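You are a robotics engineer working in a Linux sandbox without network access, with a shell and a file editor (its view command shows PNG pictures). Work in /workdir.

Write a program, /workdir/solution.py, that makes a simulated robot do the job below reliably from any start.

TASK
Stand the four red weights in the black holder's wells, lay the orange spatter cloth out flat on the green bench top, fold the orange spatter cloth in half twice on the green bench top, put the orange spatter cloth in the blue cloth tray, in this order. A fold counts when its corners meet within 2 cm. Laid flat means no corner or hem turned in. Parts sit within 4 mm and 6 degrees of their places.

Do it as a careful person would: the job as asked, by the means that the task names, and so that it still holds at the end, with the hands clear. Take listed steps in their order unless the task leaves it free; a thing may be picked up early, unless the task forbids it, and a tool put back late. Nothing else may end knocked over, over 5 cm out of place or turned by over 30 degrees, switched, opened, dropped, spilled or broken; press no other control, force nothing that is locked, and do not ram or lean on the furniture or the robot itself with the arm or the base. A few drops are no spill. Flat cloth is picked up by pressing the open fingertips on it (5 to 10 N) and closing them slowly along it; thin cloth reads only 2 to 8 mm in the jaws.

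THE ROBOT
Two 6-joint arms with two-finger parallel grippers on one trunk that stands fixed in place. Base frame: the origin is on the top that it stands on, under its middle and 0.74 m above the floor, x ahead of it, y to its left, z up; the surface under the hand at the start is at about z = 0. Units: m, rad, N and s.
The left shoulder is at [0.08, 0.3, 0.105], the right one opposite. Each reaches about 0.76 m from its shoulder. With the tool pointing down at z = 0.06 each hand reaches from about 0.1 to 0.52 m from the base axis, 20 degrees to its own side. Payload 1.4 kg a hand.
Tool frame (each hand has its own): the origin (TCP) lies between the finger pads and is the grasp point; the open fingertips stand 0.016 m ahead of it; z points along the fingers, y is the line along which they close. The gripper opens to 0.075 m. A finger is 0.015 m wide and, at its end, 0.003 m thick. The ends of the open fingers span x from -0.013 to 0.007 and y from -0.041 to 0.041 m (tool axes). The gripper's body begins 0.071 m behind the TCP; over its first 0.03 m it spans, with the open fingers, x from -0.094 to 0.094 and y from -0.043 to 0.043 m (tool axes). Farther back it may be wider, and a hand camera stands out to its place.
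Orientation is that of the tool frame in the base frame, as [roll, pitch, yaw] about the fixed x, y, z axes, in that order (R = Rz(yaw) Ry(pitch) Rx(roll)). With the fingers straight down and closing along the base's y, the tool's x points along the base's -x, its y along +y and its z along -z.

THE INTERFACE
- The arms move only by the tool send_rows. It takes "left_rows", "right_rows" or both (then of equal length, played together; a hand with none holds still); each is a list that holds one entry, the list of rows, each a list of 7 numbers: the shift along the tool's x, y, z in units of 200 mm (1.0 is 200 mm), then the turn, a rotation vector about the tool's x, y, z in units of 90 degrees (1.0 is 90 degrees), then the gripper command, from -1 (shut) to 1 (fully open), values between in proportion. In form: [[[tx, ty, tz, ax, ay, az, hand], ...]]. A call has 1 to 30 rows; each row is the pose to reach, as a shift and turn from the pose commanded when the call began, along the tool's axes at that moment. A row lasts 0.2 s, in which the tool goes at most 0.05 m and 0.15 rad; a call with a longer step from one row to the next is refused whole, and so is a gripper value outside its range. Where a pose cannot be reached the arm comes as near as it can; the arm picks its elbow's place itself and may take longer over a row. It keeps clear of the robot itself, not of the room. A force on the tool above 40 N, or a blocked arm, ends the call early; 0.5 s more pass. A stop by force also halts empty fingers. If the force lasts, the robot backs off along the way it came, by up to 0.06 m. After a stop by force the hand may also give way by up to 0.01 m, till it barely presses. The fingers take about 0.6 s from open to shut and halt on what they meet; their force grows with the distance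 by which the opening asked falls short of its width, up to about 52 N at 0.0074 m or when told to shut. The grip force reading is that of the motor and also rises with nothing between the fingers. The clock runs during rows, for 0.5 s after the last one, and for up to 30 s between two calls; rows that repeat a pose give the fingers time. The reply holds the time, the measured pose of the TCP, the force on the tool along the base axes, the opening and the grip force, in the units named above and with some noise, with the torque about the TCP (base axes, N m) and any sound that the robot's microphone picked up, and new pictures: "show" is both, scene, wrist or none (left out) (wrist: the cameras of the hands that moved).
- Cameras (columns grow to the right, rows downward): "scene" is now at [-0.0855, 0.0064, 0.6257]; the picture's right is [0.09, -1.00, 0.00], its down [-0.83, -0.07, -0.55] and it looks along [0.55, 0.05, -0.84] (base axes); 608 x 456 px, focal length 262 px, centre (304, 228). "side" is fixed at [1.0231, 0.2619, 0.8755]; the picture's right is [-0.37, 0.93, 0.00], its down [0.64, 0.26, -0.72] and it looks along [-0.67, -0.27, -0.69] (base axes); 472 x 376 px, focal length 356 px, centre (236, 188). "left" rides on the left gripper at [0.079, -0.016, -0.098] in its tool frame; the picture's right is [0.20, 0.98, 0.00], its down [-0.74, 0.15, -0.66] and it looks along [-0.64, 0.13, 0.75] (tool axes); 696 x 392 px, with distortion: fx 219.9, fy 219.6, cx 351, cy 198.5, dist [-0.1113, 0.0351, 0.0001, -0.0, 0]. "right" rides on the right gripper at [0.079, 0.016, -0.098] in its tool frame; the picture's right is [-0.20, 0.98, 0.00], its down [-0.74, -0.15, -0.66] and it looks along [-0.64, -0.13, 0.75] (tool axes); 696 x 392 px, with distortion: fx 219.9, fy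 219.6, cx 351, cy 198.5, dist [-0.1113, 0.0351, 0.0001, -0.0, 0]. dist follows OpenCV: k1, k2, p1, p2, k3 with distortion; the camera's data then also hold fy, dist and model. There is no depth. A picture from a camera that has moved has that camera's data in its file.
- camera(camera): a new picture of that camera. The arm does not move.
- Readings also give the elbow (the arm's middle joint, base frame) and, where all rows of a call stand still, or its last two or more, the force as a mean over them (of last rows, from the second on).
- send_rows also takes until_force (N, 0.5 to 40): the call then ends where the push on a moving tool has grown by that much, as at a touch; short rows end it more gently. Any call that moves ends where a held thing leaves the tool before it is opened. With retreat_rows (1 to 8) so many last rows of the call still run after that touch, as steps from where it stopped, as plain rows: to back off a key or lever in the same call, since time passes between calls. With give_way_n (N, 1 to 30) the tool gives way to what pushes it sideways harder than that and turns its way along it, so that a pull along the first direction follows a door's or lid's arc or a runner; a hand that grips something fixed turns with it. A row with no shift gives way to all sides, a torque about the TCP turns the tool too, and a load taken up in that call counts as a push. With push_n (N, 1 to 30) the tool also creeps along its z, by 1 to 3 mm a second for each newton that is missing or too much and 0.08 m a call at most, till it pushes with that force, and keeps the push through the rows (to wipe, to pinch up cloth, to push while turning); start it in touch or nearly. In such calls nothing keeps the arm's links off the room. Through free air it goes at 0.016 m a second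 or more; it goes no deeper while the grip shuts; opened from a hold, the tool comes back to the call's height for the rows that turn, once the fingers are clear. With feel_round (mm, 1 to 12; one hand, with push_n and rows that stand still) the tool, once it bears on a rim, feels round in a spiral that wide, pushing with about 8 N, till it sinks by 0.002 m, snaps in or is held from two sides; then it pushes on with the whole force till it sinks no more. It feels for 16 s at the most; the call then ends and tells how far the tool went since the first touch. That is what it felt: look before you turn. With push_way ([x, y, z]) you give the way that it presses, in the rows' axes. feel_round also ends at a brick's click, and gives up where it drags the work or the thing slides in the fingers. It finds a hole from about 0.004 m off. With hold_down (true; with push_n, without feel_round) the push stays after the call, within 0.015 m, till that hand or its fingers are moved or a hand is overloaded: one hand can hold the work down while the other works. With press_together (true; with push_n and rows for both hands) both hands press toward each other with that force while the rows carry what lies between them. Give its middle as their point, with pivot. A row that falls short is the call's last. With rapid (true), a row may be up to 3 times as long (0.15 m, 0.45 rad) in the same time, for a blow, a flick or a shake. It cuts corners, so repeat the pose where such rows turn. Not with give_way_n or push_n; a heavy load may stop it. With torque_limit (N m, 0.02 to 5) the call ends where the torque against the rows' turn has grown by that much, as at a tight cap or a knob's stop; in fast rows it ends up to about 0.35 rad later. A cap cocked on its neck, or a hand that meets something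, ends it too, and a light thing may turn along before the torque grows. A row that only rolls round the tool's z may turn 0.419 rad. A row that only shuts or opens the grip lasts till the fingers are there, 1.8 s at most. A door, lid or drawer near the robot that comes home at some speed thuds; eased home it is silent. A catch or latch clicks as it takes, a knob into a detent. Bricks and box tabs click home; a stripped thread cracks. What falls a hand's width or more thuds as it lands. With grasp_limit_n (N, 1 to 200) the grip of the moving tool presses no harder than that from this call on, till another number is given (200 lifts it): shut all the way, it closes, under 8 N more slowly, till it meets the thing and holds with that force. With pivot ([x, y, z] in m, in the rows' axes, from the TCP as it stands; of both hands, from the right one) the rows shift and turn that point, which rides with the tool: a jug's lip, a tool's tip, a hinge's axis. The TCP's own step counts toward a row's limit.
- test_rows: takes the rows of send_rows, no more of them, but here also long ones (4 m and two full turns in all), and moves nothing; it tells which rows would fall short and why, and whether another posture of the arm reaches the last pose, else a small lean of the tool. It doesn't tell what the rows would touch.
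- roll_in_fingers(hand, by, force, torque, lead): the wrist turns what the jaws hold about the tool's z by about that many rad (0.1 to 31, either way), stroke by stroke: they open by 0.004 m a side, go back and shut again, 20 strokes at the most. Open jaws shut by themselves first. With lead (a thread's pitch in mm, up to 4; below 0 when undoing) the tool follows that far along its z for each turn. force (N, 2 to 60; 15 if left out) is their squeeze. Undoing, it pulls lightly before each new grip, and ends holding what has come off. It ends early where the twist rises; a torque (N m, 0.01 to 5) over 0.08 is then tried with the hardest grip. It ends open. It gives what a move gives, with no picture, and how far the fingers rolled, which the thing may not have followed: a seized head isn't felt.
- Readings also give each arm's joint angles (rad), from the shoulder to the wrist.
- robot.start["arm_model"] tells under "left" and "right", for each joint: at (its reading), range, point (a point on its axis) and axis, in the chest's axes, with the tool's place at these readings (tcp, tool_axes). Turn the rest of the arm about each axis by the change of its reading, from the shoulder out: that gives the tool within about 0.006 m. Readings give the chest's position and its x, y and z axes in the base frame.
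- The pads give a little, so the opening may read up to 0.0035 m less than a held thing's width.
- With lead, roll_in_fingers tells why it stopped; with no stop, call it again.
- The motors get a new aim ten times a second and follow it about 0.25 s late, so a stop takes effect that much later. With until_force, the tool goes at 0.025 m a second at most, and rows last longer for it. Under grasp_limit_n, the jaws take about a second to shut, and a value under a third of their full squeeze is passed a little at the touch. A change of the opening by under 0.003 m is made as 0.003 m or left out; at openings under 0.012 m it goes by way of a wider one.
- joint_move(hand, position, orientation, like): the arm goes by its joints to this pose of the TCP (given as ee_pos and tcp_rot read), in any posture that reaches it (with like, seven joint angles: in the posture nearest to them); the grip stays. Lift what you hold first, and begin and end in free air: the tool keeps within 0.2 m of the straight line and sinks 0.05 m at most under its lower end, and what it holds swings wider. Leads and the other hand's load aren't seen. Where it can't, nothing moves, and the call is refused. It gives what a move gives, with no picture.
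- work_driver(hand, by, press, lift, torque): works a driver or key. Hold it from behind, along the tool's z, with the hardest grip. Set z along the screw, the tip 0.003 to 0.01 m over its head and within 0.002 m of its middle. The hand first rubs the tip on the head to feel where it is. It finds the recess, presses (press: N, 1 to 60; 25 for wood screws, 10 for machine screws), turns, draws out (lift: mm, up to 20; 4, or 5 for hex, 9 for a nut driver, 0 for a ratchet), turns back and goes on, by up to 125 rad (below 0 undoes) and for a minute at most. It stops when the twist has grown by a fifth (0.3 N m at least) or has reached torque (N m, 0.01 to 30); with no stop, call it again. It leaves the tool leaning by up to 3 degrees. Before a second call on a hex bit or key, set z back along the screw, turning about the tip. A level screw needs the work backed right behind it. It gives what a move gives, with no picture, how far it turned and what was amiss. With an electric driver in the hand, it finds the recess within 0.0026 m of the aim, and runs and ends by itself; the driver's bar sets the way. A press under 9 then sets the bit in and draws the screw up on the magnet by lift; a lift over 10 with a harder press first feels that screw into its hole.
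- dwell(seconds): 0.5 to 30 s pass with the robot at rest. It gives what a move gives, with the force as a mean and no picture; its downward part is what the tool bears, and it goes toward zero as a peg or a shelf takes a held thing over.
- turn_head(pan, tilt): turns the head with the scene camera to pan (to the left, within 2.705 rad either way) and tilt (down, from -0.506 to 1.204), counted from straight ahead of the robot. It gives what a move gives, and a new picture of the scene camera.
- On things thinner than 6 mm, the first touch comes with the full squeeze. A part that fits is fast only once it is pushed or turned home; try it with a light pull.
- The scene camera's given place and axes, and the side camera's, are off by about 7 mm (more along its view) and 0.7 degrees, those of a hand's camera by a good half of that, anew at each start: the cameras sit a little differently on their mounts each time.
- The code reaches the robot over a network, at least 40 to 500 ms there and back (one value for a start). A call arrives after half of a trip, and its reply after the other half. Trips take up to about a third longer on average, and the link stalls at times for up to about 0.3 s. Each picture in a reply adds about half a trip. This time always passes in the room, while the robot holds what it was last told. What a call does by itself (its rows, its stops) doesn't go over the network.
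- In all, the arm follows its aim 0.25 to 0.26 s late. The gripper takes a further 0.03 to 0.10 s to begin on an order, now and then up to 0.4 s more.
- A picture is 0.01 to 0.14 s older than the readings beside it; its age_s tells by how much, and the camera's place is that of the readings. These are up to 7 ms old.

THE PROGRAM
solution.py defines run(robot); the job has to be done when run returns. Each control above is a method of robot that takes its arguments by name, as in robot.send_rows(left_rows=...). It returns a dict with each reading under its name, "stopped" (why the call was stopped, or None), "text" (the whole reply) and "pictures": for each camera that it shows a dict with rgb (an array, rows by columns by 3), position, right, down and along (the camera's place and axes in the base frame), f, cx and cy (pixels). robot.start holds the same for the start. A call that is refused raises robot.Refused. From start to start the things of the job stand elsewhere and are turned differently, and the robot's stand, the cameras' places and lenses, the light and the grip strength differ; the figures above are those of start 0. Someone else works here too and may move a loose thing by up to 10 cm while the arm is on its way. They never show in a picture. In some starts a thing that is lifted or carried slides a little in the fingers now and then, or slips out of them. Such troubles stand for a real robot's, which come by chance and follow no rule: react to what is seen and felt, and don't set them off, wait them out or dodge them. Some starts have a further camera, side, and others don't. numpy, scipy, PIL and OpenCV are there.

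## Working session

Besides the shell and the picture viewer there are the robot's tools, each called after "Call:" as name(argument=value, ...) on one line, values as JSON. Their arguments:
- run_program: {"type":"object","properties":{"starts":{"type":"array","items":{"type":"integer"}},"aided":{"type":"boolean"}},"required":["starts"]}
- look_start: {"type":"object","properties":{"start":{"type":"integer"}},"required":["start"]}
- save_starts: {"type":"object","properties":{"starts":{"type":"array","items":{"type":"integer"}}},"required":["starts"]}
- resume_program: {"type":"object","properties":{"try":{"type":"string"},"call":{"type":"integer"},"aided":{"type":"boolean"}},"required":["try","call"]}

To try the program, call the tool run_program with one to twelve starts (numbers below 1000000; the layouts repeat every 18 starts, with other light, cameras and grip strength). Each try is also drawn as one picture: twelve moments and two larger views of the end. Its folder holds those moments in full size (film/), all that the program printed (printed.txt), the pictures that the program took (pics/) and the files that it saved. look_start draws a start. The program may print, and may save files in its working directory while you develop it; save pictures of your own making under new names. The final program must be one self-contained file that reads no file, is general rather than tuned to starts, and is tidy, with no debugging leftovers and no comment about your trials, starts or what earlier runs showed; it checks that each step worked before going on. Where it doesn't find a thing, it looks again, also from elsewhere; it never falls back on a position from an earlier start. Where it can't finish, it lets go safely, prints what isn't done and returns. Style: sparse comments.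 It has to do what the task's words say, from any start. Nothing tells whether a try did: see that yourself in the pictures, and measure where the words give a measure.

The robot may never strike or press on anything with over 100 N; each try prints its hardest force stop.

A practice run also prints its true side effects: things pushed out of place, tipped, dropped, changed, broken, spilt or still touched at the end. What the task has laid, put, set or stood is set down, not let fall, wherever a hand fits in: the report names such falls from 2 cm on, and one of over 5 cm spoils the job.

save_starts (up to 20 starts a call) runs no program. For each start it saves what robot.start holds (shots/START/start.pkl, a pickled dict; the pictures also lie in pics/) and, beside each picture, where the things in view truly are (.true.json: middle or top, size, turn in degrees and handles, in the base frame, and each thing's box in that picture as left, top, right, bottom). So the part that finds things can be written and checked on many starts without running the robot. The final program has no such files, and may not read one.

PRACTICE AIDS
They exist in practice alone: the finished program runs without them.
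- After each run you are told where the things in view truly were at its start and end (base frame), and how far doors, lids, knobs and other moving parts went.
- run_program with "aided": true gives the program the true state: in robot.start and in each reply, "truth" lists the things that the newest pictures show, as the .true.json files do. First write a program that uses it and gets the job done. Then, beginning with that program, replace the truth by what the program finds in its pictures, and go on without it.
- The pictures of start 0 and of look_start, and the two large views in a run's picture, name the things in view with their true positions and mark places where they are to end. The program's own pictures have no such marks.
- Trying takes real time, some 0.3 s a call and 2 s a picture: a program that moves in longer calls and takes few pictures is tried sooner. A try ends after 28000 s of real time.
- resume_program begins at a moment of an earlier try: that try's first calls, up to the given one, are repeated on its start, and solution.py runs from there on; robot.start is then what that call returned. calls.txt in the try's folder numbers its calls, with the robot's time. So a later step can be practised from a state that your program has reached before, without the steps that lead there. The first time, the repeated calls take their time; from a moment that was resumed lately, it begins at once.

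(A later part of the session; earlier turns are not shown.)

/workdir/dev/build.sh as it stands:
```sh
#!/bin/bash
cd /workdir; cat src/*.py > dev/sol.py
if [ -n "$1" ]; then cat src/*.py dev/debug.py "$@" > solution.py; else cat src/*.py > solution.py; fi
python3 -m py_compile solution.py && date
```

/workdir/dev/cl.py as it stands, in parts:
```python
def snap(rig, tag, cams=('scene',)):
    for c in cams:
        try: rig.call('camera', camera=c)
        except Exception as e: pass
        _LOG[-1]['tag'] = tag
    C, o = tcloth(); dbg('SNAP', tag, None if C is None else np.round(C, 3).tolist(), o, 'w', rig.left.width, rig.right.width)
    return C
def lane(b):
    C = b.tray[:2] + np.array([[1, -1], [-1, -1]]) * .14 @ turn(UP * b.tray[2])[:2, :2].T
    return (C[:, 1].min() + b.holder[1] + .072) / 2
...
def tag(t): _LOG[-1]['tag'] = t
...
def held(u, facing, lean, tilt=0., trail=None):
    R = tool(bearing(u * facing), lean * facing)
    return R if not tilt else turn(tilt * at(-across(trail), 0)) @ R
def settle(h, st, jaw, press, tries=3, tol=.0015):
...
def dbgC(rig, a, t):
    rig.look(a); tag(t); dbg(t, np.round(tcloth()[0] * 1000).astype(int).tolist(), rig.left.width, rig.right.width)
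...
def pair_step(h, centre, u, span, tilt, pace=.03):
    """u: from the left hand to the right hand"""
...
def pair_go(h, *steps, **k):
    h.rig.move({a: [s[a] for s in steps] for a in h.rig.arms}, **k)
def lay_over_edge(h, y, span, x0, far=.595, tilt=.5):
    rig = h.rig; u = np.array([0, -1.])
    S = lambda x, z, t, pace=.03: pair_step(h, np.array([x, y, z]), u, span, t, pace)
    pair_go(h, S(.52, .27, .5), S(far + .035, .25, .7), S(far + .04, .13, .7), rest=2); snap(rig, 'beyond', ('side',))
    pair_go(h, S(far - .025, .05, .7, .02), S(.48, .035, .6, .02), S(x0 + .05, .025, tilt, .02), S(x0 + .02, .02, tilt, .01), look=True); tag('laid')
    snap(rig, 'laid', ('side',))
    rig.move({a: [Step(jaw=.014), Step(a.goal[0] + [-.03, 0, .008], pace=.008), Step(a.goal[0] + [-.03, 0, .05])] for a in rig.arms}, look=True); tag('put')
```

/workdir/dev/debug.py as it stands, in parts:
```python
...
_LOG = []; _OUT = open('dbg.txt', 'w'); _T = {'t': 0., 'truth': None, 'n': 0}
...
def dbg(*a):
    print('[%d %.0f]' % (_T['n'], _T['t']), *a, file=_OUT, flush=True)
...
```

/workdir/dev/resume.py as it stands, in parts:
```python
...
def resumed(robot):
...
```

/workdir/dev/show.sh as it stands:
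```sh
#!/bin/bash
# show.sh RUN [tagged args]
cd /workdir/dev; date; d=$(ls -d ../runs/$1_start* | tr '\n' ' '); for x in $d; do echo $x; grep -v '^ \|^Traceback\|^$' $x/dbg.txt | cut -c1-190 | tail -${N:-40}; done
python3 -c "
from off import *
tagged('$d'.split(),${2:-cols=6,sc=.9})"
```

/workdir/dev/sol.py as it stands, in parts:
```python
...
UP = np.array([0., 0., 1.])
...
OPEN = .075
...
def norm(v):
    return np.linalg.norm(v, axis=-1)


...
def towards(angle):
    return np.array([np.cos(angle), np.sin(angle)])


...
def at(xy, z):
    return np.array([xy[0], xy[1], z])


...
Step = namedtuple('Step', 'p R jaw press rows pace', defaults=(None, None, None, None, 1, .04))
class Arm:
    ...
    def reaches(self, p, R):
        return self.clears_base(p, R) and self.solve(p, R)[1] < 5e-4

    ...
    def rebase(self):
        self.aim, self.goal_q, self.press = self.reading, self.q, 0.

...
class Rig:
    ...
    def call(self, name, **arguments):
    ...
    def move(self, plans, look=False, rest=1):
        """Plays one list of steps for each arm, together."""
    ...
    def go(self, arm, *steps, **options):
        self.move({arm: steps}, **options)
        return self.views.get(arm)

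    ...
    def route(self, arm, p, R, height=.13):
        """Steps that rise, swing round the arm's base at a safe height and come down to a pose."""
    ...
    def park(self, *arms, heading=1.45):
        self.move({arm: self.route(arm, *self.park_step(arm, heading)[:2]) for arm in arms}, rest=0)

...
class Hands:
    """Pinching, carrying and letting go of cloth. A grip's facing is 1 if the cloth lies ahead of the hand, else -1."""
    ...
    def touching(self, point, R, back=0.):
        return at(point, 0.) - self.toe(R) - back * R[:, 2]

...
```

```bash
cd /workdir; cat src/2_vision.py src/2_vision_cloth.py src/3_setup.py
```

```text
# ---------------------------------------------------------------- pictures

class View:
    """A picture with its colour classes and its camera's corrected pose."""

    def __init__(self, picture, arm=None):
        self.rgb = picture['rgb']
        self.focal = np.array([picture['f'], picture.get('fy', picture['f'])])
        self.centre = np.array([picture['cx'], picture['cy']]) - .5
        self.bend = picture.get('dist', (0., 0.))[:2]
        if arm:
            self.q = arm.q
            self.mount(arm)
        else:
            self.place = np.array(picture['position'])
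            self.axes = Rotation.from_matrix([picture[k] for k in ('right', 'down', 'along')]).as_matrix()
        r, g, b = cv2.GaussianBlur(self.rgb.astype(np.float32), (0, 0), .7).transpose(2, 0, 1)
        warm, cold = (r - g) / (r + g + 10), (b - g) / (b + g + 10)
        self.light = (r + g + b) / 3
        self.masks = {'green': (warm < -.08) & (cold < .08), 'blue': (warm < -.1) & (cold > .12),
                      'red': (warm > .35) & (cold > -.17), 'orange': (warm > .14) & (cold < -.17),
                      'grey': (np.abs(warm) < .1) & (np.abs(cold) < .17)}
        dim = self.masks['green'] & (g < .5 * np.median(np.r_[g[self.masks['green']], 0]))
        self.masks['black'] = self.masks['grey'] & (self.light < 130) | dim
        self.masks['bench'] = self.masks['green'] & ~dim
        self.contrast = {'blue': g - b, 'red': g - r, 'orange': g - r, 'grey': g - r, 'black': 1.7 * g - r}

    def mount(self, arm, error=None):
        self.hand = p, R = arm.true(self.q, error)[:2]
        self.place, self.axes = p + R @ arm.lens_place, arm.lens_turn @ R.T

    def corrected(self, error):
        view = object.__new__(View)
        view.__dict__.update(self.__dict__)
        view.place, view.axes = self.place + error[3:] @ self.axes, turn(error[:3]) @ self.axes
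        return view

    def project(self, points):
        local = (points - self.place) @ self.axes.T
        flat = local[..., :2] / np.maximum(local[..., 2:], 1e-3)
        r2 = (flat ** 2).sum(-1, keepdims=True)
        return flat * (1 + self.bend[0] * r2 + self.bend[1] * r2 ** 2) * self.focal + self.centre

    def rays(self, pixels):
        flat = seen = (pixels - self.centre) / self.focal
        for _ in range(10):
            r2 = (flat ** 2).sum(-1, keepdims=True)
            flat = seen / (1 + self.bend[0] * r2 + self.bend[1] * r2 ** 2)
        return np.concatenate([flat, np.ones_like(flat[..., :1])], -1) @ self.axes

    def on_level(self, pixels, z=0.):
        rays = self.rays(pixels)
        return (self.place + rays * (z - self.place[2]) / np.minimum(rays[..., 2:], -1e-3))[..., :2]

    def blobs(self, colour, least):
        count, labels, stats, _ = cv2.connectedComponentsWithStats(self.masks[colour].astype(np.uint8))
        return [np.argwhere(labels == k)[:, ::-1] for k in range(1, count) if stats[k, cv2.CC_STAT_AREA] >= least]


class Chart:
    """A picture seen from above, on one level."""

    def __init__(self, view, z=0., cell=.005, low=(-.1, -.85), high=(.8, .85)):
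        self.view, self.low, self.cell = view, np.array(low), cell
        x, y = (np.arange(a, b, cell) for a, b in zip(low, high))
        points = np.stack(np.broadcast_arrays(x[None], y[:, None], z), -1)
        self.pixels = np.clip(view.project(points), -9999, 9999).astype(np.float32)

    def __getitem__(self, colour):
        return cv2.remap(self.view.masks[colour].astype(np.float32), self.pixels, None, cv2.INTER_LINEAR)

    def points(self, cells):
        return self.low + self.cell * np.asarray(cells)

    def cells(self, points):
        return (points - self.low) / self.cell

    def room(self, free, points):
        """How far the points lie inside a mask."""
        mask = np.pad(free[1:-1, 1:-1].astype(np.uint8), 1)
        return self.cell * sample(cv2.distanceTransform(mask, cv2.DIST_L2, 5), self.cells(points))


def sample(image, pixels):
    return map_coordinates(image.astype(np.float32), [pixels[..., 1], pixels[..., 0]], order=1)


Box = namedtuple('Box', 'colour top foot height')
HOLDER = Box('black', np.array([.1435, .1435]), np.array([.1435, .1435]), .017)
TRAY = Box('blue', np.array([.281, .281]), np.array([.274, .274]), .026)
PLATE = Box('grey', np.array([.07, .198]), np.array([.07, .198]), .002)
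WELL_PITCH, WELL_FLOOR = .073, .005
DISC_RADIUS, DISC_HEIGHT, KNOB_HEIGHT, KNOB_WIDTH = .02, .012, .043, .021


def wells_of(holder):
    corners = np.array([[1, 1], [1, -1], [-1, 1], [-1, -1]]) * WELL_PITCH / 2
    return holder[:2] + corners @ turn(UP * holder[2])[:2, :2].T


def box_outline(box, pose, eye, level=0.):
    """Colour, points and anticlockwise tangents of a box's outline as seen from the eye."""
    points, tangents = [], []
    for k in range(4):
        out = towards(pose[2] + k * np.pi / 2)
        beyond = (eye[:2] - pose[:2]) @ out - box.top[k % 2] / 2
        shows_foot = beyond * box.height / (eye[2] - box.height) > (box.top - box.foot)[k % 2] / 2
        size, z = (box.foot, 0.) if shows_foot else (box.top, box.height)
        along = np.linspace(-.42, .42, 20)[:, None] * size[1 - k % 2] * across(out)
        points.append(np.c_[pose[:2] + out * size[k % 2] / 2 + along, np.full(20, z + level)])
        tangents.append(np.tile(at(across(out), 0), (20, 1)))
    return box.colour, np.vstack(points), np.vstack(tangents)


def disc_outline(foot, eye, sunk=False):
    low, high = np.linspace(-1.3, 1.3, 15), np.linspace(1.75, 2.2, 3)
    rim = towards(bearing(eye - foot) + np.r_[low, high, -high]).T
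    points = np.c_[DISC_RADIUS * rim, np.r_[np.full(15, sunk * DISC_HEIGHT), np.full(6, DISC_HEIGHT)]]
    return 'red', foot + points, np.c_[across(rim), np.zeros(len(rim))]


def outline_pixels(view, outline):
    pixels = view.project(outline[1])
    return pixels, across(unit(view.project(outline[1] + 1e-4 * outline[2]) - pixels))


def borders(view, colour):
    return view.masks[colour], ~view.masks['red'] if colour == 'red' else view.masks['bench']


def best_shift(view, outline, reach):
    pixels, normals = outline_pixels(view, outline)
    steps = np.arange(-reach, reach + 1, 2)
    shifts = np.array(list(itertools.product(steps, steps)))
    inside, outside = borders(view, outline[0])
    score = sum((sample(inside, pixels + shifts[:, None] - d * normals)
                 * sample(outside, pixels + shifts[:, None] + d * normals)).sum(1) for d in (4, 8))
    return shifts[np.argmax(score - .05 * norm(shifts))]


def find_edges(view, outline, reach, shift=0):
    pixels, normals = outline_pixels(view, outline)
    pixels = pixels + shift
    steps = np.arange(-reach - 3, reach + 3.01, .5)
    lines = pixels[:, None] + steps[None, :, None] * normals[:, None]
    inside, outside = (sample(mask, lines) > .7 for mask in borders(view, outline[0]))
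    profile = sample(view.contrast[outline[0]], lines)
    slope = profile[:, 2:] - profile[:, :-2]
    valid = slope[:, 5:-5] * inside[:, :-12] * outside[:, 12:]
    near = valid.argmax(1)[:, None] + 5 + np.arange(-4, 5)
    weight = np.maximum(np.take_along_axis(slope, near, 1), 0) ** 2 + 1e-9
    offset = (weight * steps[1:-1][near]).sum(1) / weight.sum(1) + .5 * (outline[0] == 'red')
    limits = np.array(view.rgb.shape[1::-1]) - 1
    seen = ((lines[:, [0, -1]] > 0) & (lines[:, [0, -1]] < limits)).all((1, 2))
    return pixels + offset[:, None] * normals, normals, seen & (valid.max(1) > 2)


def fit_outlines(sights, guess, spread, reaches, search=0):
    """Fits the numbers that sights(x) turns into (view, outline) pairs; also counts each outline's matches."""
    x = guess = np.array(guess, float)
    for reach in reaches:
        found = [find_edges(view, outline, reach, best_shift(view, outline, search) if search else 0)
                 for view, outline in sights(x)]
        search, soft = 0, max(.4, reach / 3)

        def misses(x):
            return [((view.project(outline[1]) - pixels) * normals).sum(1)[good]
                    for (view, outline), (pixels, normals, good) in zip(sights(x), found)]

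        def cost(z):
            miss = np.concatenate(misses(guess + z * spread))
            return np.r_[np.sign(miss) * soft * np.sqrt(np.log1p((miss / (soft * stretch)) ** 2)) * stretch, .6 * z]

        for stretch in (10, 1) if reach > 6 else (1,):
            x = guess + spread * least_squares(cost, (x - guess) / spread, max_nfev=8).x
    return x, [int((np.abs(miss) < 1.2).sum()) for miss in misses(x)]


def find_box(view, box):
    """Rough pose of a square thing on the bench, or None."""
    chart = Chart(view, box.height / 2)
    inside, green = chart[box.colour], chart['green']
    half, best = box.top[0] / 2, (0, None)
    steps = np.arange(-int(1.6 * half / chart.cell), int(1.6 * half / chart.cell) + 1) * chart.cell
    for yaw in np.arange(-np.pi / 4, np.pi / 4, .07):
        x, y = np.meshgrid(steps, steps)
        out = np.maximum(np.abs(x * np.cos(yaw) + y * np.sin(yaw)), np.abs(y * np.cos(yaw) - x * np.sin(yaw))) - half
        core, ring = (out < 0) * 1., ((out > .002) & (out < .022)) * 1.
        filled = cv2.filter2D(inside, -1, core / core.sum()) - 2 * cv2.filter2D(green, -1, core / core.sum())
        score = np.maximum(filled, 0) * cv2.filter2D(green, -1, ring / ring.sum())
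        if score.max() > best[0]:
            best = score.max(), np.r_[chart.points(np.unravel_index(score.argmax(), score.shape)[::-1]), yaw]
    return best[1] if best[0] > .15 else None


def find_fingertip(view, expected):
    """The pixel of a fingertip in front of a plain coloured ground, or None."""
    x, y = np.round(expected).astype(int) - 26
    patch = cv2.GaussianBlur(view.rgb[y:y + 56, x:x + 52].astype(np.float32), (0, 0), .8)
    chroma = patch - patch.mean(2, keepdims=True)
    contrast = chroma @ unit(np.median(chroma[:30].reshape(-1, 3), 0))
    ground, finger = np.percentile(contrast, 60), np.percentile(contrast[-10:], 8)
    if ground - finger < 7:
        return None
    mask = cv2.resize(contrast, None, fx=4, fy=4, interpolation=cv2.INTER_CUBIC) < (ground + finger) / 2
    _, labels, stats, _ = cv2.connectedComponentsWithStats(mask.astype(np.uint8))
    rows, columns = np.nonzero(labels == 1 + stats[1:, cv2.CC_STAT_AREA].argmax())
    top = rows.min()
    if top < 12 or top > 175 or not (14 < (rows == top + 16).sum() < 56 and (rows == top + 48).sum() < 95):
        return None
    return np.array([x + (columns[rows < top + 6].mean() - 1.5) / 4, y + (top - 1.5) / 4])


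class Patch:
    """The cloth's outline on one level, as far as a picture shows it."""

    def __init__(self, view, z=.002, cell=.002, centre=(.35, 0.), half=(.4, .75)):
        self.chart = chart = Chart(view, z, cell, np.subtract(centre, half), np.add(centre, half))
        count, labels, stats, _ = cv2.connectedComponentsWithStats((chart['orange'] > .5).astype(np.uint8))
        areas = stats[:, cv2.CC_STAT_AREA] * (np.arange(count) > 0)
        self.mask = (areas >= max(.15 * areas.max(), 20))[labels]
        self.area = self.mask.sum() * cell ** 2
        contours = cv2.findContours(self.mask.astype(np.uint8), cv2.RETR_EXTERNAL, cv2.CHAIN_APPROX_NONE)[0]
        cells = np.vstack([np.zeros((0, 1, 2), int), *contours])[:, 0]
        dark = cv2.erode((view.masks['black'] & ~view.masks['green']).astype(np.uint8), np.ones((4, 4)))
        clear = np.pad(1 - cv2.dilate(dark, np.ones((11, 11)))[3:-3, 3:-3], 3)
        self.rim = chart.points(cells)
        self.edge = self.rim[sample(clear, chart.pixels[cells[:, 1], cells[:, 0]]) > .5]

    def line(self, start, way, length, width=.015):
        """The piece of edge near a stretch, as a point and a direction, or None."""
        for width in (width, width / 2, .003):
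            along, aside = (self.edge - start) @ way, (self.edge - start) @ across(way)
            near = (along > .008) & (along < length) & (np.abs(aside) < width)
            if near.sum() * self.chart.cell < .012 or np.ptp(along[near]) < .3 * length:
                return None
            slope, offset = np.polyfit(along[near], aside[near], 1)
            start, way = start + offset * across(way), unit(way + slope * across(way))
        return start, way

    def corner(self, tip, inward, length=.07, width=.02):
        """The tip and the inward direction of a right-angled corner near a guess, or None."""
        for width in (width, .008):
            lines = [self.line(tip, towards(bearing(inward) + side * np.pi / 4), length, width) for side in (-1, 1)]
            if None in lines or abs(lines[0][1] @ lines[1][1]) > .45:
                return None
            (a, u), (b, v) = lines
            tip, inward = a + u * ((b - a) @ across(v)) / (u @ across(v)), unit(u + v)
        return tip, inward


# ---------------------------------------------------------------- calibration and survey

FINGERTIPS = np.array([[.0065, -.0395, TIP], [.0065, .0395, TIP]])


class Bench:
    """Where the holder and the tray stand, and the calibration that rests on them."""

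    def __init__(self, rig):
        self.rig = rig
        self.view = self.holder = self.tray = self.holder_arm = self.tray_arm = None

    def calibrate(self):
        rig = self.rig
        for arm in rig.arms:
            p = arm.pose[0]
            rig.anchor(arm, at(p, .14), tool(arm.heading(p), .2))
        for heading, tilt in ((1.45, 1.), (1.1, .9), (1.7, 1.1)):
            rig.park(*rig.arms, heading=heading)
            view = View(rig.call('turn_head', pan=0., tilt=tilt)['pictures']['scene'])
            if self.calibrate_scene(view) and self.calibrate_lenses() and self.calibrate_arms():
                return
        raise Unfinished('the holder and the tray could not be measured')

    def calibrate_scene(self, view):
        rough = find_box(view, HOLDER), find_box(view, TRAY)
        if rough[0] is None or rough[1] is None:
            return False

        def sights(x):
            seen = view.corrected(x[:6])
            boxes = [(HOLDER, x[6:9]), (TRAY, x[9:])] + [(PLATE, at(arm.base - .001, 0)) for arm in self.rig.arms]
            return [(seen, box_outline(box, pose, view.place)) for box, pose in boxes]

        spread = np.r_[[.012] * 3, .007, .007, .012, [.03, .03, .1] * 2]
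        x, counts = fit_outlines(sights, np.r_[np.zeros(6), rough[0], rough[1]], spread, (8, 4, 2))
        self.rig.scene_error, self.holder, self.tray = x[:6], x[6:9], x[9:]
        self.view = view.corrected(x[:6])
        self.holder_arm, self.tray_arm = sorted(self.rig.arms, key=lambda arm: norm(arm.base - self.holder[:2]))
        return min(counts[:2]) >= 25

    def plain_views(self, arm):
        """Poses in which both fingertips stand out against the bench or the tray, the best first."""
        chart = Chart(self.view)
        headings, reaches = (x.ravel() for x in np.meshgrid(np.arange(-1.3, .55, .1) * -arm.side, np.arange(.2, .37, .02)))
        out = towards(headings).T
        spots = arm.base + reaches[:, None] * out
        room = np.min([sum(chart.room(chart[colour] > .5, spots + .03 * out + side * across(out))
                           for colour in ('green', 'blue')) for side in (-.06, .06)], 0)
        return [(at(spots[k], .075), tool(headings[k])) for k in np.argsort(-room)]

    def calibrate_lenses(self):
        rig = self.rig
        waiting = {arm: self.plain_views(arm) for arm in rig.arms}
        for k in (0, 4, 12):
            rig.move({arm: rig.route(arm, *poses[k]) for arm, poses in waiting.items()}, look=True)
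            waiting = {arm: poses for arm, poses in waiting.items() if not self.calibrate_lens(arm, rig.views[arm])}
            if not waiting:
                return True
        return False

    @staticmethod
    def calibrate_lens(arm, view):
        tips = view.hand[0] + FINGERTIPS @ view.hand[1].T
        pixels = [find_fingertip(view, expected) for expected in view.project(tips)]
        if pixels[0] is None or pixels[1] is None:
            return False
        fit = least_squares(lambda x: np.r_[(view.project(tips - x) - pixels).ravel(), 80 * x], np.zeros(3))
        if np.abs(fit.fun).max() > 2.5:
            return False
        arm.lens_place = arm.lens_place + view.hand[1].T @ fit.x
        return True

    def calibrate_arms(self):
        rig = self.rig
        targets = {self.tray_arm: (TRAY, self.tray), self.holder_arm: (HOLDER, self.holder)}
        views = {arm: [] for arm in rig.arms}
        for back, aside, z, lean, swivel in ((.04, -.03, .12, .1, .7), (.03, 0, .1, 0., 0.), (.01, 0, .1, .45, 0.),
                                             (.04, .08, .12, .1, -.8)):
            plans = {}
            for arm, (_, pose) in targets.items():
                out = unit(pose[:2] - arm.base)
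                reach = np.clip(norm(pose[:2] - arm.base) - back, .19, .33)
                p = at(arm.base + reach * out - arm.side * aside * across(out), z)
                R = tool(arm.heading(p), lean, -arm.side * swivel)
                plans[arm] = [Step(p, R)] if views[arm] else rig.route(arm, p, R)
            rig.move(plans, look=True, rest=2)
            for arm in rig.arms:
                views[arm].append(rig.views[arm])
        return all([self.calibrate_joints(arm, views[arm], *targets[arm]) for arm in rig.arms])

    @staticmethod
    def calibrate_joints(arm, views, box, pose):
        eyes = []
        for view in views:
            view.mount(arm)
            eyes.append(view.place)

        def sights(x):
            for view, eye in zip(views, eyes):
                view.mount(arm, x[:9])
                yield view, box_outline(box, x[9:], eye)

        spread = np.r_[.012, .01, .01, .06, .04, .04, [.004] * 3, .0012, .0012, .004]
        x, counts = fit_outlines(sights, np.r_[np.zeros(9), pose], spread, (14, 8, 4, 2), search=40)
        if sorted(counts)[1] < 18:
            return False
        arm.error = x[:9]
        return True

    def survey(self):
        """A scene picture, in which the holder and the tray are found anew if they have moved."""
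        view = self.view = self.rig.look()
        self.holder, self.tray = (self.follow(view, box, pose) for box, pose in ((HOLDER, self.holder), (TRAY, self.tray)))
        return view

    @staticmethod
    def follow(view, box, pose):
        def fit(guess):
            return fit_outlines(lambda x: [(view, box_outline(box, x, view.place))], guess, np.array([.01, .01, .05]), (4, 2))

        x, count = fit(pose)
        if count[0] >= 40:
            return x if norm(x[:2] - pose[:2]) > .003 else pose
        rough = find_box(view, box)
        if rough is not None:
            x, again = fit(rough)
            if again[0] > max(25, count[0] + 10):
                return x
        return pose

    @property
    def wells(self):
        return wells_of(self.holder)
```

```bash
cd /workdir; cat src/4_weights.py dev/off.py dev/lay.py dev/trace.py dev/e_w.py; ls runs | tr '\n' ' '
```

```text
# ---------------------------------------------------------------- weights

CARRY_HEIGHT = .031


class Weights:
    """Stands the weights in the wells, one at a time, guided by the hand's camera."""

    def __init__(self, rig, bench):
        self.rig, self.bench, self.arm = rig, bench, bench.holder_arm
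        self.seated = set()
        self.foot = self.lean = None

    def stand_all(self):
        rig = self.rig
        for _ in range(18):
            rig.park(*rig.arms)
            found = self.find(self.bench.survey(), 20)
            wells = self.bench.wells
            self.seated = {k for k in self.seated if any(norm(xy - wells[k]) < .02 for xy in found)}
            if len(self.seated) == 4:
                return
            try:
                loose = self.loose(found) or self.search()
                if loose:
                    self.fetch(min(loose, key=lambda xy: norm(xy - self.bench.holder[:2])), found)
            except Stopped:
                rig.recover(self.arm)
        raise Unfinished('not all weights stand in the wells')

    def find(self, view, least):
        found = []
        for blob in view.blobs('red', least):
            high, low = (np.median(view.on_level(blob, z), 0) for z in (.02, .01))
            if norm(low - self.bench.holder[:2]) < .6:
                found.append(high if self.on_holder(high) else low)
        return found

    def on_holder(self, xy):
        holder = self.bench.holder
        return np.abs((xy - holder[:2]) @ turn(UP * holder[2])[:2, :2]).max() < HOLDER.top[0] / 2 + .008

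    def loose(self, found):
        return [xy for xy in found if all(norm(xy - self.bench.wells[k]) > .02 for k in self.seated)]

    def search(self):
        arm = self.arm
        for heading in (-.5, 0., .5, 1.):
            heading *= -arm.side
            step = at(arm.base + .36 * towards(heading), .15), tool(heading, .3)
            loose = self.loose(self.find(self.rig.go(arm, *self.rig.route(arm, *step), look=True), 60))
            if loose:
                return loose
        return []

    def hand_at(self, xy, z, back=0.):
        R = tool(self.arm.heading(xy), self.lean)
        return at(xy, z) - back * R[:, 2], R

    def holding_at(self, xy, z):
        R = tool(self.arm.heading(xy), self.lean)
        return at(xy, z) - R @ self.foot, R

    def fetch(self, xy, found):
        rig, arm = self.rig, self.arm
        for attempt in range(4):
            self.lean = arm.least_lean([at(xy + .01 * unit(xy - arm.base), z) for z in (.03, .09)], start=.07)
            if self.lean is None:
                raise Unfinished('a weight is out of reach')
            steps = rig.route(arm, *self.hand_at(xy, KNOB_HEIGHT, .055))
            view = rig.go(arm, *steps[-1 if attempt else 0:], Step(jaw=.052), look=True)
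            near = self.loose(self.find(view, 120))
            if not near:
                return
            xy, aimed = min(near, key=lambda other: norm(other - xy)), xy
            if norm(xy - aimed) < .015:
                break
        else:
            return
        wells = self.bench.wells
        if self.on_holder(xy):
            if not self.check(view, norm(wells - xy).argmin()) and self.grip(at(xy, WELL_FLOOR + .006)):
                self.set_aside()
            return
        xy = fit_outlines(lambda x: [(view, disc_outline(at(x, 0), view.place))], xy, .006, (5, 3), search=10)[0]
        others = [other for other in found + near if norm(other - xy) > .03]
        rest = np.mean(self.loose(others) + [xy], 0)
        k = max(set(range(4)) - self.seated, key=lambda k: norm(wells[k] - rest))
        if self.grip(at(xy, 0)):
            self.carry(wells[k], others)
            self.seat(k)

    def grip(self, foot):
        rig, arm = self.rig, self.arm
        z = foot[2] + KNOB_HEIGHT
        aim, R = self.hand_at(foot[:2], z)
        for _ in range(2):
            rig.go(arm, Step(aim - .025 * R[:, 2], R), Step(aim, pace=.01), rest=2)
            miss = at(foot, z) - arm.pose[0]
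            if norm(miss) < .0035:
                break
            aim = aim + miss
        rig.go(arm, Step(jaw=.02, rows=3), Step(jaw=0., rows=3))
        p, R = arm.pose
        self.foot = R.T @ (foot - p) * [1, 0, 1]
        if abs(arm.width - KNOB_WIDTH) > .005:
            self.release()
            return False
        return True

    def carry(self, goal, others):
        """Goes round the other things, low over the bench, and over them only if there is no way round."""
        arm, view = self.arm, self.bench.view
        start = arm.pose[0][:2]
        cloth = np.argwhere(view.masks['orange'][::3, ::3])[:, ::-1] * 3.
        things = np.vstack([view.on_level(cloth, .02), np.reshape(others, (-1, 2))])
        things = things[norm(things - start) < .5]
        wanted = min(.044, norm(things - start).min(initial=1.) - .002)
        grid = np.mgrid[-.2:.21:.02, -.2:.21:.02].reshape(2, -1).T + (start + goal) / 2
        paths = [[goal]] + [[via, goal] for via in grid[np.argsort(norm(grid - start) + norm(grid - goal))]]
        for path in paths:
            if all(gap_to_path(things, a, b) > wanted and gap_to_path(arm.base[None], a, b) > .18
                   and arm.reaches(*self.holding_at(b, CARRY_HEIGHT)) for a, b in zip([start] + path, path)):
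                z = CARRY_HEIGHT
                break
        else:
            path, z = [goal], .062
        self.rig.go(arm, Step(arm.goal[0] + UP * (z - (arm.goal[0] + arm.goal[1] @ self.foot)[2]), pace=.015),
                    *(Step(*self.holding_at(xy, z), pace=.025) for xy in path))
        if arm.width < KNOB_WIDTH / 2:
            raise Stopped('the weight slipped out')

    def set_aside(self):
        rig, arm = self.rig, self.arm
        chart = Chart(self.bench.view)
        spots = np.array([arm.base + reach * towards(heading)
                          for reach in (.24, .3, .36, .42) for heading in np.arange(-1.1, 1.15, .1)])
        spot = spots[np.argmax(np.minimum(chart.room(chart['green'] > .5, spots), .06) - .05 * norm(spots - arm.pose[0][:2]))]
        self.carry(spot, self.bench.wells[list(self.seated)])
        rig.go(arm, Step(*self.holding_at(spot, 0.), press=7., pace=.008), rest=3)
        self.release()

    def release(self):
        p, R = self.arm.goal
        return self.rig.go(self.arm, Step(press=0., rows=2), Step(jaw=.045, rows=4), Step(p + .015 * UP, pace=.01),
                           Step(p + .015 * UP - .03 * R[:, 2]), look=True)

    def holder_in(self, view):
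        """The wells' floors as this picture shows them."""
        guess = np.r_[self.bench.holder, 0.]
        x, count = fit_outlines(lambda x: [(view, box_outline(HOLDER, x[:3], view.place, x[3]))], guess,
                                np.array([.004, .004, .015, .002]), (8, 4, 2))
        x = x if count[0] >= 12 else guess
        return np.c_[wells_of(x), np.full(4, x[3] + WELL_FLOOR)]

    def offset(self, view, k):
        """From the held weight's foot to the floor of its well."""
        well = self.holder_in(view)[k]
        p, R = view.hand
        foot, count = fit_outlines(lambda x: [(view, disc_outline(x, view.place))], p + R @ self.foot, .0015, (5, 3, 2),
                                   search=16)
        if count[0] >= 10:
            self.foot = R.T @ (foot - p)
        return well - (p + R @ self.foot)

    def seat(self, k):
        """Each correction comes down the same way again, so that the joints' friction repeats itself."""
        rig, arm = self.rig, self.arm
        depth = HOLDER.height - WELL_FLOOR
        aim, R = self.holding_at(self.bench.wells[k], HOLDER.height + .006)
        swing = at(.006 * across(unit(aim[:2] - arm.base)), .02)
        for attempt in range(10):
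            view = rig.go(arm, Step(aim + swing, R, press=0.), Step(aim + .012 * UP, pace=.005), Step(aim, pace=.005),
                          rest=2, look=True)
            offset = self.offset(view, k)
            aim = aim + offset + (depth + .005) * UP
            if norm(offset[:2]) > .0011 + .0002 * attempt or offset[2] > -depth - .0015:
                continue
            floor = arm.pose[0][2] + offset[2]
            rig.go(arm, Step(arm.goal[0] + at(offset[:2] / 2, offset[2]), pace=.005), rest=2)
            if arm.pose[0][2] > floor + depth / 2:
                round_ = [Step(arm.goal[0] + at(radius * towards(angle), 0))
                          for radius in (.003, .005) for angle in np.arange(6) * np.pi / 3]
                rig.go(arm, *round_, Step(arm.goal[0]))
            if arm.pose[0][2] < floor + depth / 2:
                self.check(self.release(), k)
                return
        self.set_aside()

    def check(self, view, k):
        well = self.holder_in(view)[k]
        xy, count = fit_outlines(lambda x: [(view, disc_outline(at(x, well[2]), view.place, sunk=True))],
                                 well[:2], .004, (5, 3))
        if count[0] >= 12 and norm(xy - well[:2]) < .0035:
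            self.seated.add(k)
        return k in self.seated
from sol import *
import sol,pickle,glob,os,sys
np.set_printoptions(suppress=True,linewidth=200,precision=4)
class Log:
    def __init__(s,d):
        L=pickle.load(open(d+'/log.pkl','rb')); s.start=L['start']; s.log=L['log']
        class R: start=L['start']
        s.holder,s.tray=L.get('holder'),L.get('tray')
        s.rig=Rig(R)
    def pics(s,name):
        return [i for i,e in enumerate(s.log) if name in e['reply'].get('pictures',{})]
    def view(s,i,name,raw=False):
        e=s.log[i]
        if name in('scene','side'):
            v=View(e['reply']['pictures'][name]); return v if raw or name=='side' else v.corrected(e['scene_error'])
        a=getattr(s.rig,name); a.q=e['arms'][name]['q']
        if not raw:
            for k in('error','lens_place','lens_turn'): setattr(a,k,e['arms'][name][k])
        return View(e['reply']['pictures'][name],a)
    def truth(s,word,i=None):
        T=s.start['truth'] if i is None else s.log[i]['reply'].get('truth',[])
        return [t for t in T if word in t['name']]
def draw(v,outs,sc=1,flip=None):
    im=cv2.resize(v.rgb,None,fx=sc,fy=sc,interpolation=cv2.INTER_CUBIC) if sc!=1 else v.rgb.copy()
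    for o in outs:
        for u in v.project(o if isinstance(o,np.ndarray) else o[1]):
            if np.abs(u).max()<5000: cv2.circle(im,tuple(np.round((u+.5)*sc-.5).astype(int)),1,(255,255,0),-1)
    return im[::-1,::-1].copy() if (hasattr(v,'q') if flip is None else flip) else im
def sheet(ims,cols,name='a',sc=1):
    if sc!=1: ims=[cv2.resize(i,None,fx=sc,fy=sc,interpolation=cv2.INTER_AREA) for i in ims]
    H=max(i.shape[0] for i in ims);W=max(i.shape[1] for i in ims)
    M=np.zeros(((len(ims)+cols-1)//cols*H,cols*W,3),np.uint8)
    for k,i in enumerate(ims): M[k//cols*H:k//cols*H+i.shape[0],k%cols*W:k%cols*W+i.shape[1]]=i
    cv2.imwrite(f'/workdir/view/{name}.png',M[:,:,::-1])
def label(im,t):
    im=np.ascontiguousarray(im); cv2.putText(im,str(t),(4,16),0,.55,(255,255,0),1,cv2.LINE_AA); return im
def tagged(dirs,crop=None,cams=None,tags=None,sc=1,name='a',cols=None):
    rows=[]
    for d in dirs:
        L=Log(d); row=[]
        for i,e in enumerate(L.log):
            if 'tag' not in e or (tags and not any(e['tag'].startswith(t) for t in tags)): continue
            for cam in e['reply'].get('pictures',{}):
                if cams and cam not in cams: continue
                v=L.view(i,cam); im=v.rgb.copy()
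                T=[t for t in e['reply'].get('truth',[]) if 'spatter' in t['name']]
                im=np.clip(im*(120/max(np.median(im[...,1]),60)),0,255).astype(np.uint8)
                P=v.project(np.array(T[0]['own_corners'])) if T else []
                if cam in('left','right'): im=im[::-1,::-1].copy(); P=np.array(im.shape[1::-1])-1-P if len(P) else P; box=(180,90,520,392)
                elif cam=='scene': box=(134,60,474,362)
                else:
                    u=v.project(np.array([.36,0,.15])).astype(int); x=np.clip(u[0]-135,0,im.shape[1]-270); y=np.clip(u[1]-120,0,im.shape[0]-240); box=(x,y,x+270,y+240)
                k=340*sc/(box[2]-box[0]); im=cv2.resize(im[box[1]:box[3],box[0]:box[2]],None,fx=k,fy=k,interpolation=cv2.INTER_CUBIC if k>=1 else cv2.INTER_AREA)
                for j,p in enumerate(P):
                    if np.abs(p).max()<3000:
                        q=((p-box[:2]+.5)*k).astype(int); cv2.circle(im,tuple(q),1,(255,255,255),-1); cv2.putText(im,str(j),tuple(q+[3,-3]),0,.4,(255,255,255),1)
                row.append(label(im,d.split('start')[-1]+' '+e['tag']))
        rows.append(row)
    n=cols or max(map(len,rows))
    sheet([im for r in rows for im in r+[np.zeros((2,2,3),np.uint8)]*(-len(r)%n)],n,name)
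import json,glob,numpy as np
LAY=[]
for s in range(18):
    T={}
    for f in glob.glob(f'/workdir/shots/{s}/pics/*.true.json'):
        for t in json.load(open(f))['things']: T[t['name']]=t
    tr=T['cloth tray']; b=[t for n,t in T.items() if 'bench' in n][0]
    LAY.append(dict(tray=np.r_[tr['top'][:2],np.radians(tr['yaw'])],holder=np.r_[np.add(b['top'][:2],[.075,-.36]),0],far=b['top'][0]+.36))
if __name__=='__main__':
    import cv2
    ims=[]
    for s,l in enumerate(LAY):
        im=np.full((260,420,3),255,np.uint8); P=lambda p:(int(240-p[1]*330),int(225-p[0]*330))
        def box(c,h,col):
            R=np.array([[np.cos(c[2]),-np.sin(c[2])],[np.sin(c[2]),np.cos(c[2])]]); K=c[:2]+np.array([[1,1],[1,-1],[-1,-1],[-1,1]])*h@R.T
            cv2.polylines(im,[np.array([P(k) for k in K])],True,col,1); return K
        K=box(l['tray'],.14,(255,0,0)); H=box(l['holder'],.072,(0,0,0)); lo,hi=H[:,1].max(),K[:,1].min()
        box(np.array([l['far']-.225,(lo+hi)/2,0]),.205,(0,128,255)); cv2.line(im,P([l['far'],.7]),P([l['far'],-.5]),(0,150,0))
        for y in(-.3,0,.3): cv2.circle(im,P([.06*(y!=0),y]),16,(99,99,99))
        cv2.putText(im,'%d lane %.2f..%.2f w%.2f mid %.2f'%(s,lo,hi,hi-lo,(lo+hi)/2),(4,14),0,.5,(0,0,0)); ims.append(im)
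    cv2.imwrite('/workdir/view/a.png',np.vstack([np.hstack((ims+[im*0]*2)[k:k+4]) for k in range(0,20,4)]))
def trace(cls, *names):
    def fmt(x):
        if isinstance(x, View): return 'view'
        if isinstance(x, Arm): return x.name
        if isinstance(x, (list, tuple)): return '[' + ' '.join(fmt(y) for y in x[:6]) + ']'
        if isinstance(x, np.ndarray): return str(x) if x.size <= 12 else 'arr%s' % (x.shape,)
        if isinstance(x, float): return '%.4g' % x
        return str(x)[:60]
    for name in names:
        def make(f, name):
            def g(self, *a, **k):
                dbg('>', name, fmt(a), k or '')
                r = f(self, *a, **k)
                if r is not None: dbg('<', name, fmt(r))
                return r
            return g
        setattr(cls, name, make(getattr(cls, name), name))
_f = fit_outlines
def fit_outlines(*a, **k):
    x, c = _f(*a, **k); dbg('  fit', x, c); return x, c
_rec = Rig.recover
def _recover(self, *a):
    import sys; dbg('RECOVER', sys.exc_info()[1]); return _rec(self, *a)
Rig.recover = _recover
trace(Weights, 'fetch', 'grip', 'carry', 'seat', 'offset', 'check', 'release', 'set_aside', 'search')
@guarded
def run(robot):
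    rig = Rig(robot); b = Bench(rig)
    b.calibrate()
    for a in rig.arms: dbg(a.name, a.lens_place, np.degrees(a.error[:6]), a.error[6:])
    w = Weights(rig, b); w.stand_all()
    dbg([(t['centre'], t.get('tilt')) for t in truth('weight')], b.wells)
002_start5 003_start0 004_start0 005_start0 005_start4 005_start7 005_start9 006_start0 006_start1 006_start10 006_start14 006_start17 006_start3 006_start5 006_start7 007_start1 007_start10 007_start3 007_start7 008_start10 008_start13 008_start3 008_start7 009_start0 009_start12 009_start16 009_start9 010_start0 010_start11 010_start16 010_start6 011_start16 012_start16 013_start16 014_start16 015_start16 016_start16 017_start16 018_start16 019_start16 020_start16 021_start16 022_start16 023_start16 024_start16 025_start16 026_start16 027_start16 028_start16 
```

```bash
cd /workdir/dev; cat > t_grip.py <<'E'
import pickle,glob
for d in sorted(glob.glob('../runs/02[1-8]_*')+glob.glob('../runs/01[2-6]_*')):
    try: L=pickle.load(open(d+'/log.pkl','rb'))
    except Exception as e: continue
    for a in('left','right'):
        out=[];last=None
        for e in L['log']:
            r=e['reply']
            if a+'_width' in r and r[a+'_width']<.013:
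                t=(round(r[a+'_width']*1e4),round(r[a+'_grip_force']))
                if last is None or abs(t[0]-last[0])>3 or abs(t[1]-last[1])>4 or r.get('stopped'): out.append('%d:%d/%d%s'%(e['n'],*t,'S' if r.get('stopped') else ''));last=t
        print(d[8:11],a[0],' '.join(out))
E
python3 t_grip.py; cat ../runs/028_start16/dbg.txt | cut -c1-220
```

```text
012 l 135:0/42 154:80/24 155:18/54 159:70/0S
012 r 135:14/54 139:10/54 154:42/10 155:38/7 158:21/54 159:32/4S
013 l 137:18/54 156:32/8 157:28/7
013 r 137:21/54 156:32/9 157:24/7
014 l 156:0/41
014 r 156:0/39
015 l 
015 r 
016 l 156:0/41 164:18/33 165:14/30
016 r 156:0/39 164:21/54
021 l 196:115/54 197:101/45 209:24/54
021 r 196:38/19
022 l 
022 r 
023 l 163:0/41 168:18/53
023 r 163:0/39 168:24/14
024 l 
024 r 
025 l 
025 r 
026 l 
026 r 
027 l 
027 r 
028 l 188:21/54
028 r 188:80/45 190:73/40 193:24/15
[182 0] SNAP strip [[0.445, -0.18, 0.002], [0.442, -0.176, 0.001], [0.447, 0.234, 0.002], [0.447, 0.235, 0.003]] 0.5 w 0.0749 0.0749
[182 0] [np.True_, np.True_] [np.True_, np.True_]
[185 446] touch left [ 0.8578 -0.4429] z 0.00022811951764216062 roll 0.13353733545473234
[185 446] touch right [ 4.674 -1.811] z 0.0035697491303929643 roll 0.05624271954115807
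[186 448] touch right [ 1.3371 -0.7691] z 0.0034999620077509827 roll -0.046905953918338114
[187 451] STOPPED stopped in row 3 (right hand): the held thing left the tool; the commanded pose is now the measured one
[189 452] shut [[462, -149, 1], [454, -155, 1], [442, 220, 1], [442, 220, 3]] 0.0021 0.008
[190 454] pinched [('left', 0.0018), ('right', 0.0073)]
[192 456] SNAP lift [[0.456, -0.117, 0.001], [0.449, -0.124, 0.001], [0.455, 0.177, 0.001], [0.455, 0.177, 0.003]] 0.37 w 0.0018 0.0073
[192 456] pair right [ 0.419  -0.0186  0.245 ] tilt 0.4 lean -0.3
[194 458] SNAP hang [[0.435, -0.008, 0.036], [0.356, 0.017, 0.001], [0.404, 0.026, 0.001], [0.452, -0.032, 0.059]] 0.09 w 0.0018 0.0024
[194 458] pair right [ 0.4709 -0.0554  0.26  ] tilt 0.5 lean -0.1
[194 458] pair right [ 0.4725 -0.0757  0.26  ] tilt 0.4 lean -0.0
[197 461] SNAP turned [[0.49, -0.099, 0.047], [0.461, 0.029, 0.001], [0.465, -0.021, 0.001], [0.526, -0.078, 0.074]] 0.08 w 0.0018 0.0024
[197 461] pair left [0.63   0.0896 0.25  ] tilt 0.8 lean 0.6
[197 461] pair right [ 0.63   -0.0896  0.25  ] tilt 0.8 lean 0.1
[198 465] SHORT left goal [0.635  0.0896 0.13  ] is [0.6306 0.0891 0.1162]
[199 465] SNAP beyond [[0.668, -0.099, -0.085], [0.638, 0.053, -0.158], [0.664, 0.001, -0.164], [0.697, -0.08, -0.057]] 0.08 w 0.0018 0.0024
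[199 465] pair right [ 0.32   -0.0896  0.025 ] tilt 0.5 lean 0.5
[199 465] pair right [ 0.29   -0.0896  0.02  ] tilt 0.5 lean 0.6
[201 471] SNAP laid [[0.471, -0.104, 0.017], [0.537, 0.086, 0.002], [0.555, 0.045, 0.002], [0.437, -0.132, 0.003]] 0.27 w 0.0018 0.0024
[206 481] SNAP fold2 [[0.472, -0.104, 0.018], [0.537, 0.086, 0.002], [0.555, 0.045, 0.002], [0.444, -0.132, 0.004]] 0.29 w 0.014 0.0136
[206 481] 0.23700843866833096
[206 481] real 250
```

```bash
cd /workdir; cat >> dev/cl.py <<'E'
def jaws(rig, arms, seq, **kw):
    r = rig.call('send_rows', show='none', **{a.name + '_rows': [[[0.] * 6 + [2 * j / OPEN - 1] for j in seq]] for a in arms}, **kw)
    for a in arms: a.jaw = seq[-1]
    dbg('jaws', [(a.name, a.width, r[a.name + '_grip_force'], a.force[2]) for a in arms])
    if r['stopped']:
        for a in arms: a.rebase()
    return r['stopped']
def gf(rig): return [(a.name[0], a.width, _LOG[-1]['reply'].get(a.name + '_grip_force')) for a in rig.arms]
E
cat > dev/e_c11.py <<'E'
@guarded
def run(robot):
    rig, b = resumed(robot); h = Hands(rig); A, B = rig.arms; mid = lane(b)
    C = snap(rig, 'strip'); y = C[:, 1].mean(); X = np.array([1., 0]); D = .02; J = .074
    far, near = np.array([C[:, 0].mean() - D, y]), np.array([.243 + .014, y]); F, N = B, A
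    h.facing = {F: -1, N: 1}; h.lean = {F: -.2, N: .6}
    st = {N: (near, held(X, 1, h.lean[N])), F: (far, held(-X, -1, h.lean[F]))}
    dbg([a.reaches(h.touching(*s), s[1]) for a, s in st.items()], [a.reaches(h.touching(*s) + .03 * UP, s[1]) for a, s in st.items()])
    for a, (p, R) in st.items():
        side = at([0, a.side * .1], 0)
        rig.go(a, *rig.route(a, h.touching(p, R) + .045 * UP + side, R), Step(h.touching(p, R) + .03 * UP, jaw=J))
    st = settle(h, st, J, 10.)
    if jaws(rig, st, [0., 0., 0.], grasp_limit_n=50):
        rig.move({a: [Step(h.touching(p, R), R, 0., 10.), Step(rows=3)] for a, (p, R) in st.items()}, rest=0)
    dbgC(rig, F, 'shut'); dbg(gf(rig))
    rig.move({a: [Step(press=0.), Step(h.touching(p, R) + .025 * UP, pace=.012)] for a, (p, R) in st.items()}, rest=0, look=True); tag('pinched'); dbg(gf(rig))
    span = norm(far - near) + .005; c = (far + near) / 2
    U = lambda s: towards(-np.pi / 2 - F.side * (1 - s) * np.pi / 2)
    pair_go(h, pair_step(h, at(c, .1), U(.08), span, 0., .02), look=True); tag('lift'); dbg(gf(rig)); snap(rig, 'lift', ('side',))
    pair_go(h, pair_step(h, at(c, .245), U(.35), span, .2), look=True); tag('hang'); dbg(gf(rig)); snap(rig, 'hang', ('side',))
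    steps = []
    for s in (.55, .75, 1):
        h.lean[F] = -.2 + .3 * s
        steps.append(pair_step(h, at(c + s * ([.47, .0] - c), .26), U(s), span, .45 * s))
    pair_go(h, *steps); dbg(gf(rig)); snap(rig, 'turned', ('side', 'scene'))
    lay_over_edge(h, .0, span, .3)
    rig.park(*rig.arms); C = snap(rig, 'fold2', ('scene', 'side')); dbg(norm(C[:, None, :2] - C[None, :, :2]).max())
E
python3 dev/resume.py 023_start16 180 dev/cl.py dev/e_c11.py
```

```text
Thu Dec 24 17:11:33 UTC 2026
```

Call:
resume_program(try="023_start16", call=180, aided=true)

```text
start 16: the program ran to its end; ended at 484 s after 26 calls; force stops 0; side effects: none; picture: runs/029_start16/film.png
truly, at the start (base frame, m): red cloth weight middle [0.436, -0.221, 0.023], turned 67.0 degrees; red cloth weight middle [0.447, -0.362, 0.023], turned 47.0 degrees; red cloth weight middle [0.516, -0.195, 0.023], turned -90.0 degrees; red cloth weight middle [0.505, -0.441, 0.023], turned 49.0 degrees; orange spatter cloth middle [0.265, 0.1, 0.022], its own corners [[0.245, -0.031, 0.001], [0.344, 0.072, 0.002], [0.155, 0.233, 0.001], [0.251, -0.006, 0.033]], 19% lying open; green bench top top [0.235, 0.05, 0.0], turned 90.0 degrees; cloth tray top [0.318, 0.458, 0.004], turned 92.0 degrees; blue cloth tray middle [0.318, 0.458, 0.015], turned 92.0 degrees
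truly, at the end (base frame, m): red cloth weight middle [0.272, -0.274, 0.028], turned 73.0 degrees; red cloth weight middle [0.273, -0.346, 0.028], turned 44.0 degrees; red cloth weight middle [0.346, -0.273, 0.028], turned -97.0 degrees; red cloth weight middle [0.345, -0.347, 0.028], turned 57.0 degrees; orange spatter cloth middle [0.367, -0.023, 0.004], its own corners [[0.458, -0.127, 0.001], [0.46, -0.122, 0.004], [0.456, -0.133, 0.005], [0.448, -0.133, 0.005]], 25% lying open; green bench top top [0.235, 0.05, 0.0], turned 90.0 degrees; cloth tray top [0.318, 0.458, 0.004], turned 92.0 degrees; blue cloth tray middle [0.318, 0.458, 0.015], turned 92.0 degrees
```

```bash
cd /workdir; N=60 dev/show.sh 029 "cols=6,sc=.85"
```

```text
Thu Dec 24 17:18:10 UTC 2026
../runs/029_start16
[182 0] SNAP strip [[0.445, -0.18, 0.002], [0.442, -0.176, 0.001], [0.447, 0.234, 0.002], [0.447, 0.235, 0.003]] 0.5 w 0.0749 0.0749
[182 0] [np.True_, np.True_] [np.True_, np.True_]
[185 446] touch left [1.0077 0.16  ] z 0.0003353473651957449 roll 0.13643378005762352
[185 446] touch right [ 4.1648 -0.6386] z 0.005473599931665737 roll 0.2886674683151573
[186 448] touch right [-1.712  -1.9142] z 0.004940555187671378 roll 0.5728001933493023
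[187 450] touch right [-0.7616 -0.5008] z 0.005702238567221327 roll 0.8534257860081976
[188 456] jaws [('left', 0.0028, 53.8, np.float64(14.52)), ('right', 0.0056, 11.4, np.float64(11.04))]
[189 456] shut [[455, -146, 2], [450, -147, 1], [446, 202, 1], [447, 200, 4]] 0.0028 0.0056
[189 456] [('l', 0.0028, None), ('r', 0.0056, None)]
[190 457] [('l', 0.0028, 54.0), ('r', 0.0049, 8.7)]
[190 457] pair right [0.4271 0.0174 0.1   ] tilt 0.1 lean -0.2
[191 459] [('l', 0.0028, 54.4), ('r', 0.0049, 8.8)]
[192 459] SNAP lift [[0.447, -0.115, 0.002], [0.442, -0.116, 0.001], [0.435, 0.17, 0.001], [0.436, 0.168, 0.004]] 0.34 w 0.0028 0.0049
[192 459] pair right [ 0.415 -0.017  0.245] tilt 0.4 lean -0.2
[193 461] [('l', 0.0028, 54.0), ('r', 0.0049, 8.2)]
[194 461] SNAP hang [[0.441, -0.021, 0.05], [0.44, 0.014, 0.05], [0.454, 0.012, 0.053], [0.455, 0.012, 0.059]] 0.07 w 0.0028 0.0049
[194 461] pair right [ 0.4683 -0.0532  0.26  ] tilt 0.5 lean -0.0
[194 461] pair right [ 0.4709 -0.073   0.26  ] tilt 0.4 lean 0.0
[195 464] [('l', 0.0028, 54.0), ('r', 0.0049, 7.9)]
[197 464] SNAP turned [[0.49, -0.111, 0.056], [0.511, -0.095, 0.058], [0.518, -0.11, 0.069], [0.518, -0.106, 0.074]] 0.07 w 0.0028 0.0049
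[197 464] pair left [0.63   0.0866 0.25  ] tilt 0.8 lean 0.6
[197 464] pair right [ 0.63   -0.0866  0.25  ] tilt 0.8 lean 0.1
[199 468] SNAP beyond [[0.671, -0.103, -0.075], [0.678, -0.096, -0.075], [0.679, -0.109, -0.064], [0.68, -0.11, -0.055]] 0.07 w 0.0028 0.0049
[199 468] pair right [ 0.35   -0.0866  0.025 ] tilt 0.5 lean 0.4
[199 468] pair right [ 0.32   -0.0866  0.02  ] tilt 0.5 lean 0.5
[201 473] SNAP laid [[0.507, -0.098, 0.001], [0.509, -0.092, 0.004], [0.506, -0.104, 0.005], [0.501, -0.104, 0.006]] 0.22 w 0.0028 0.0053
[206 484] SNAP fold2 [[0.458, -0.127, 0.001], [0.46, -0.122, 0.004], [0.456, -0.133, 0.005], [0.448, -0.133, 0.005]] 0.25 w 0.0136 0.014
[206 484] 0.01627882059609972
[206 484] real 328
```

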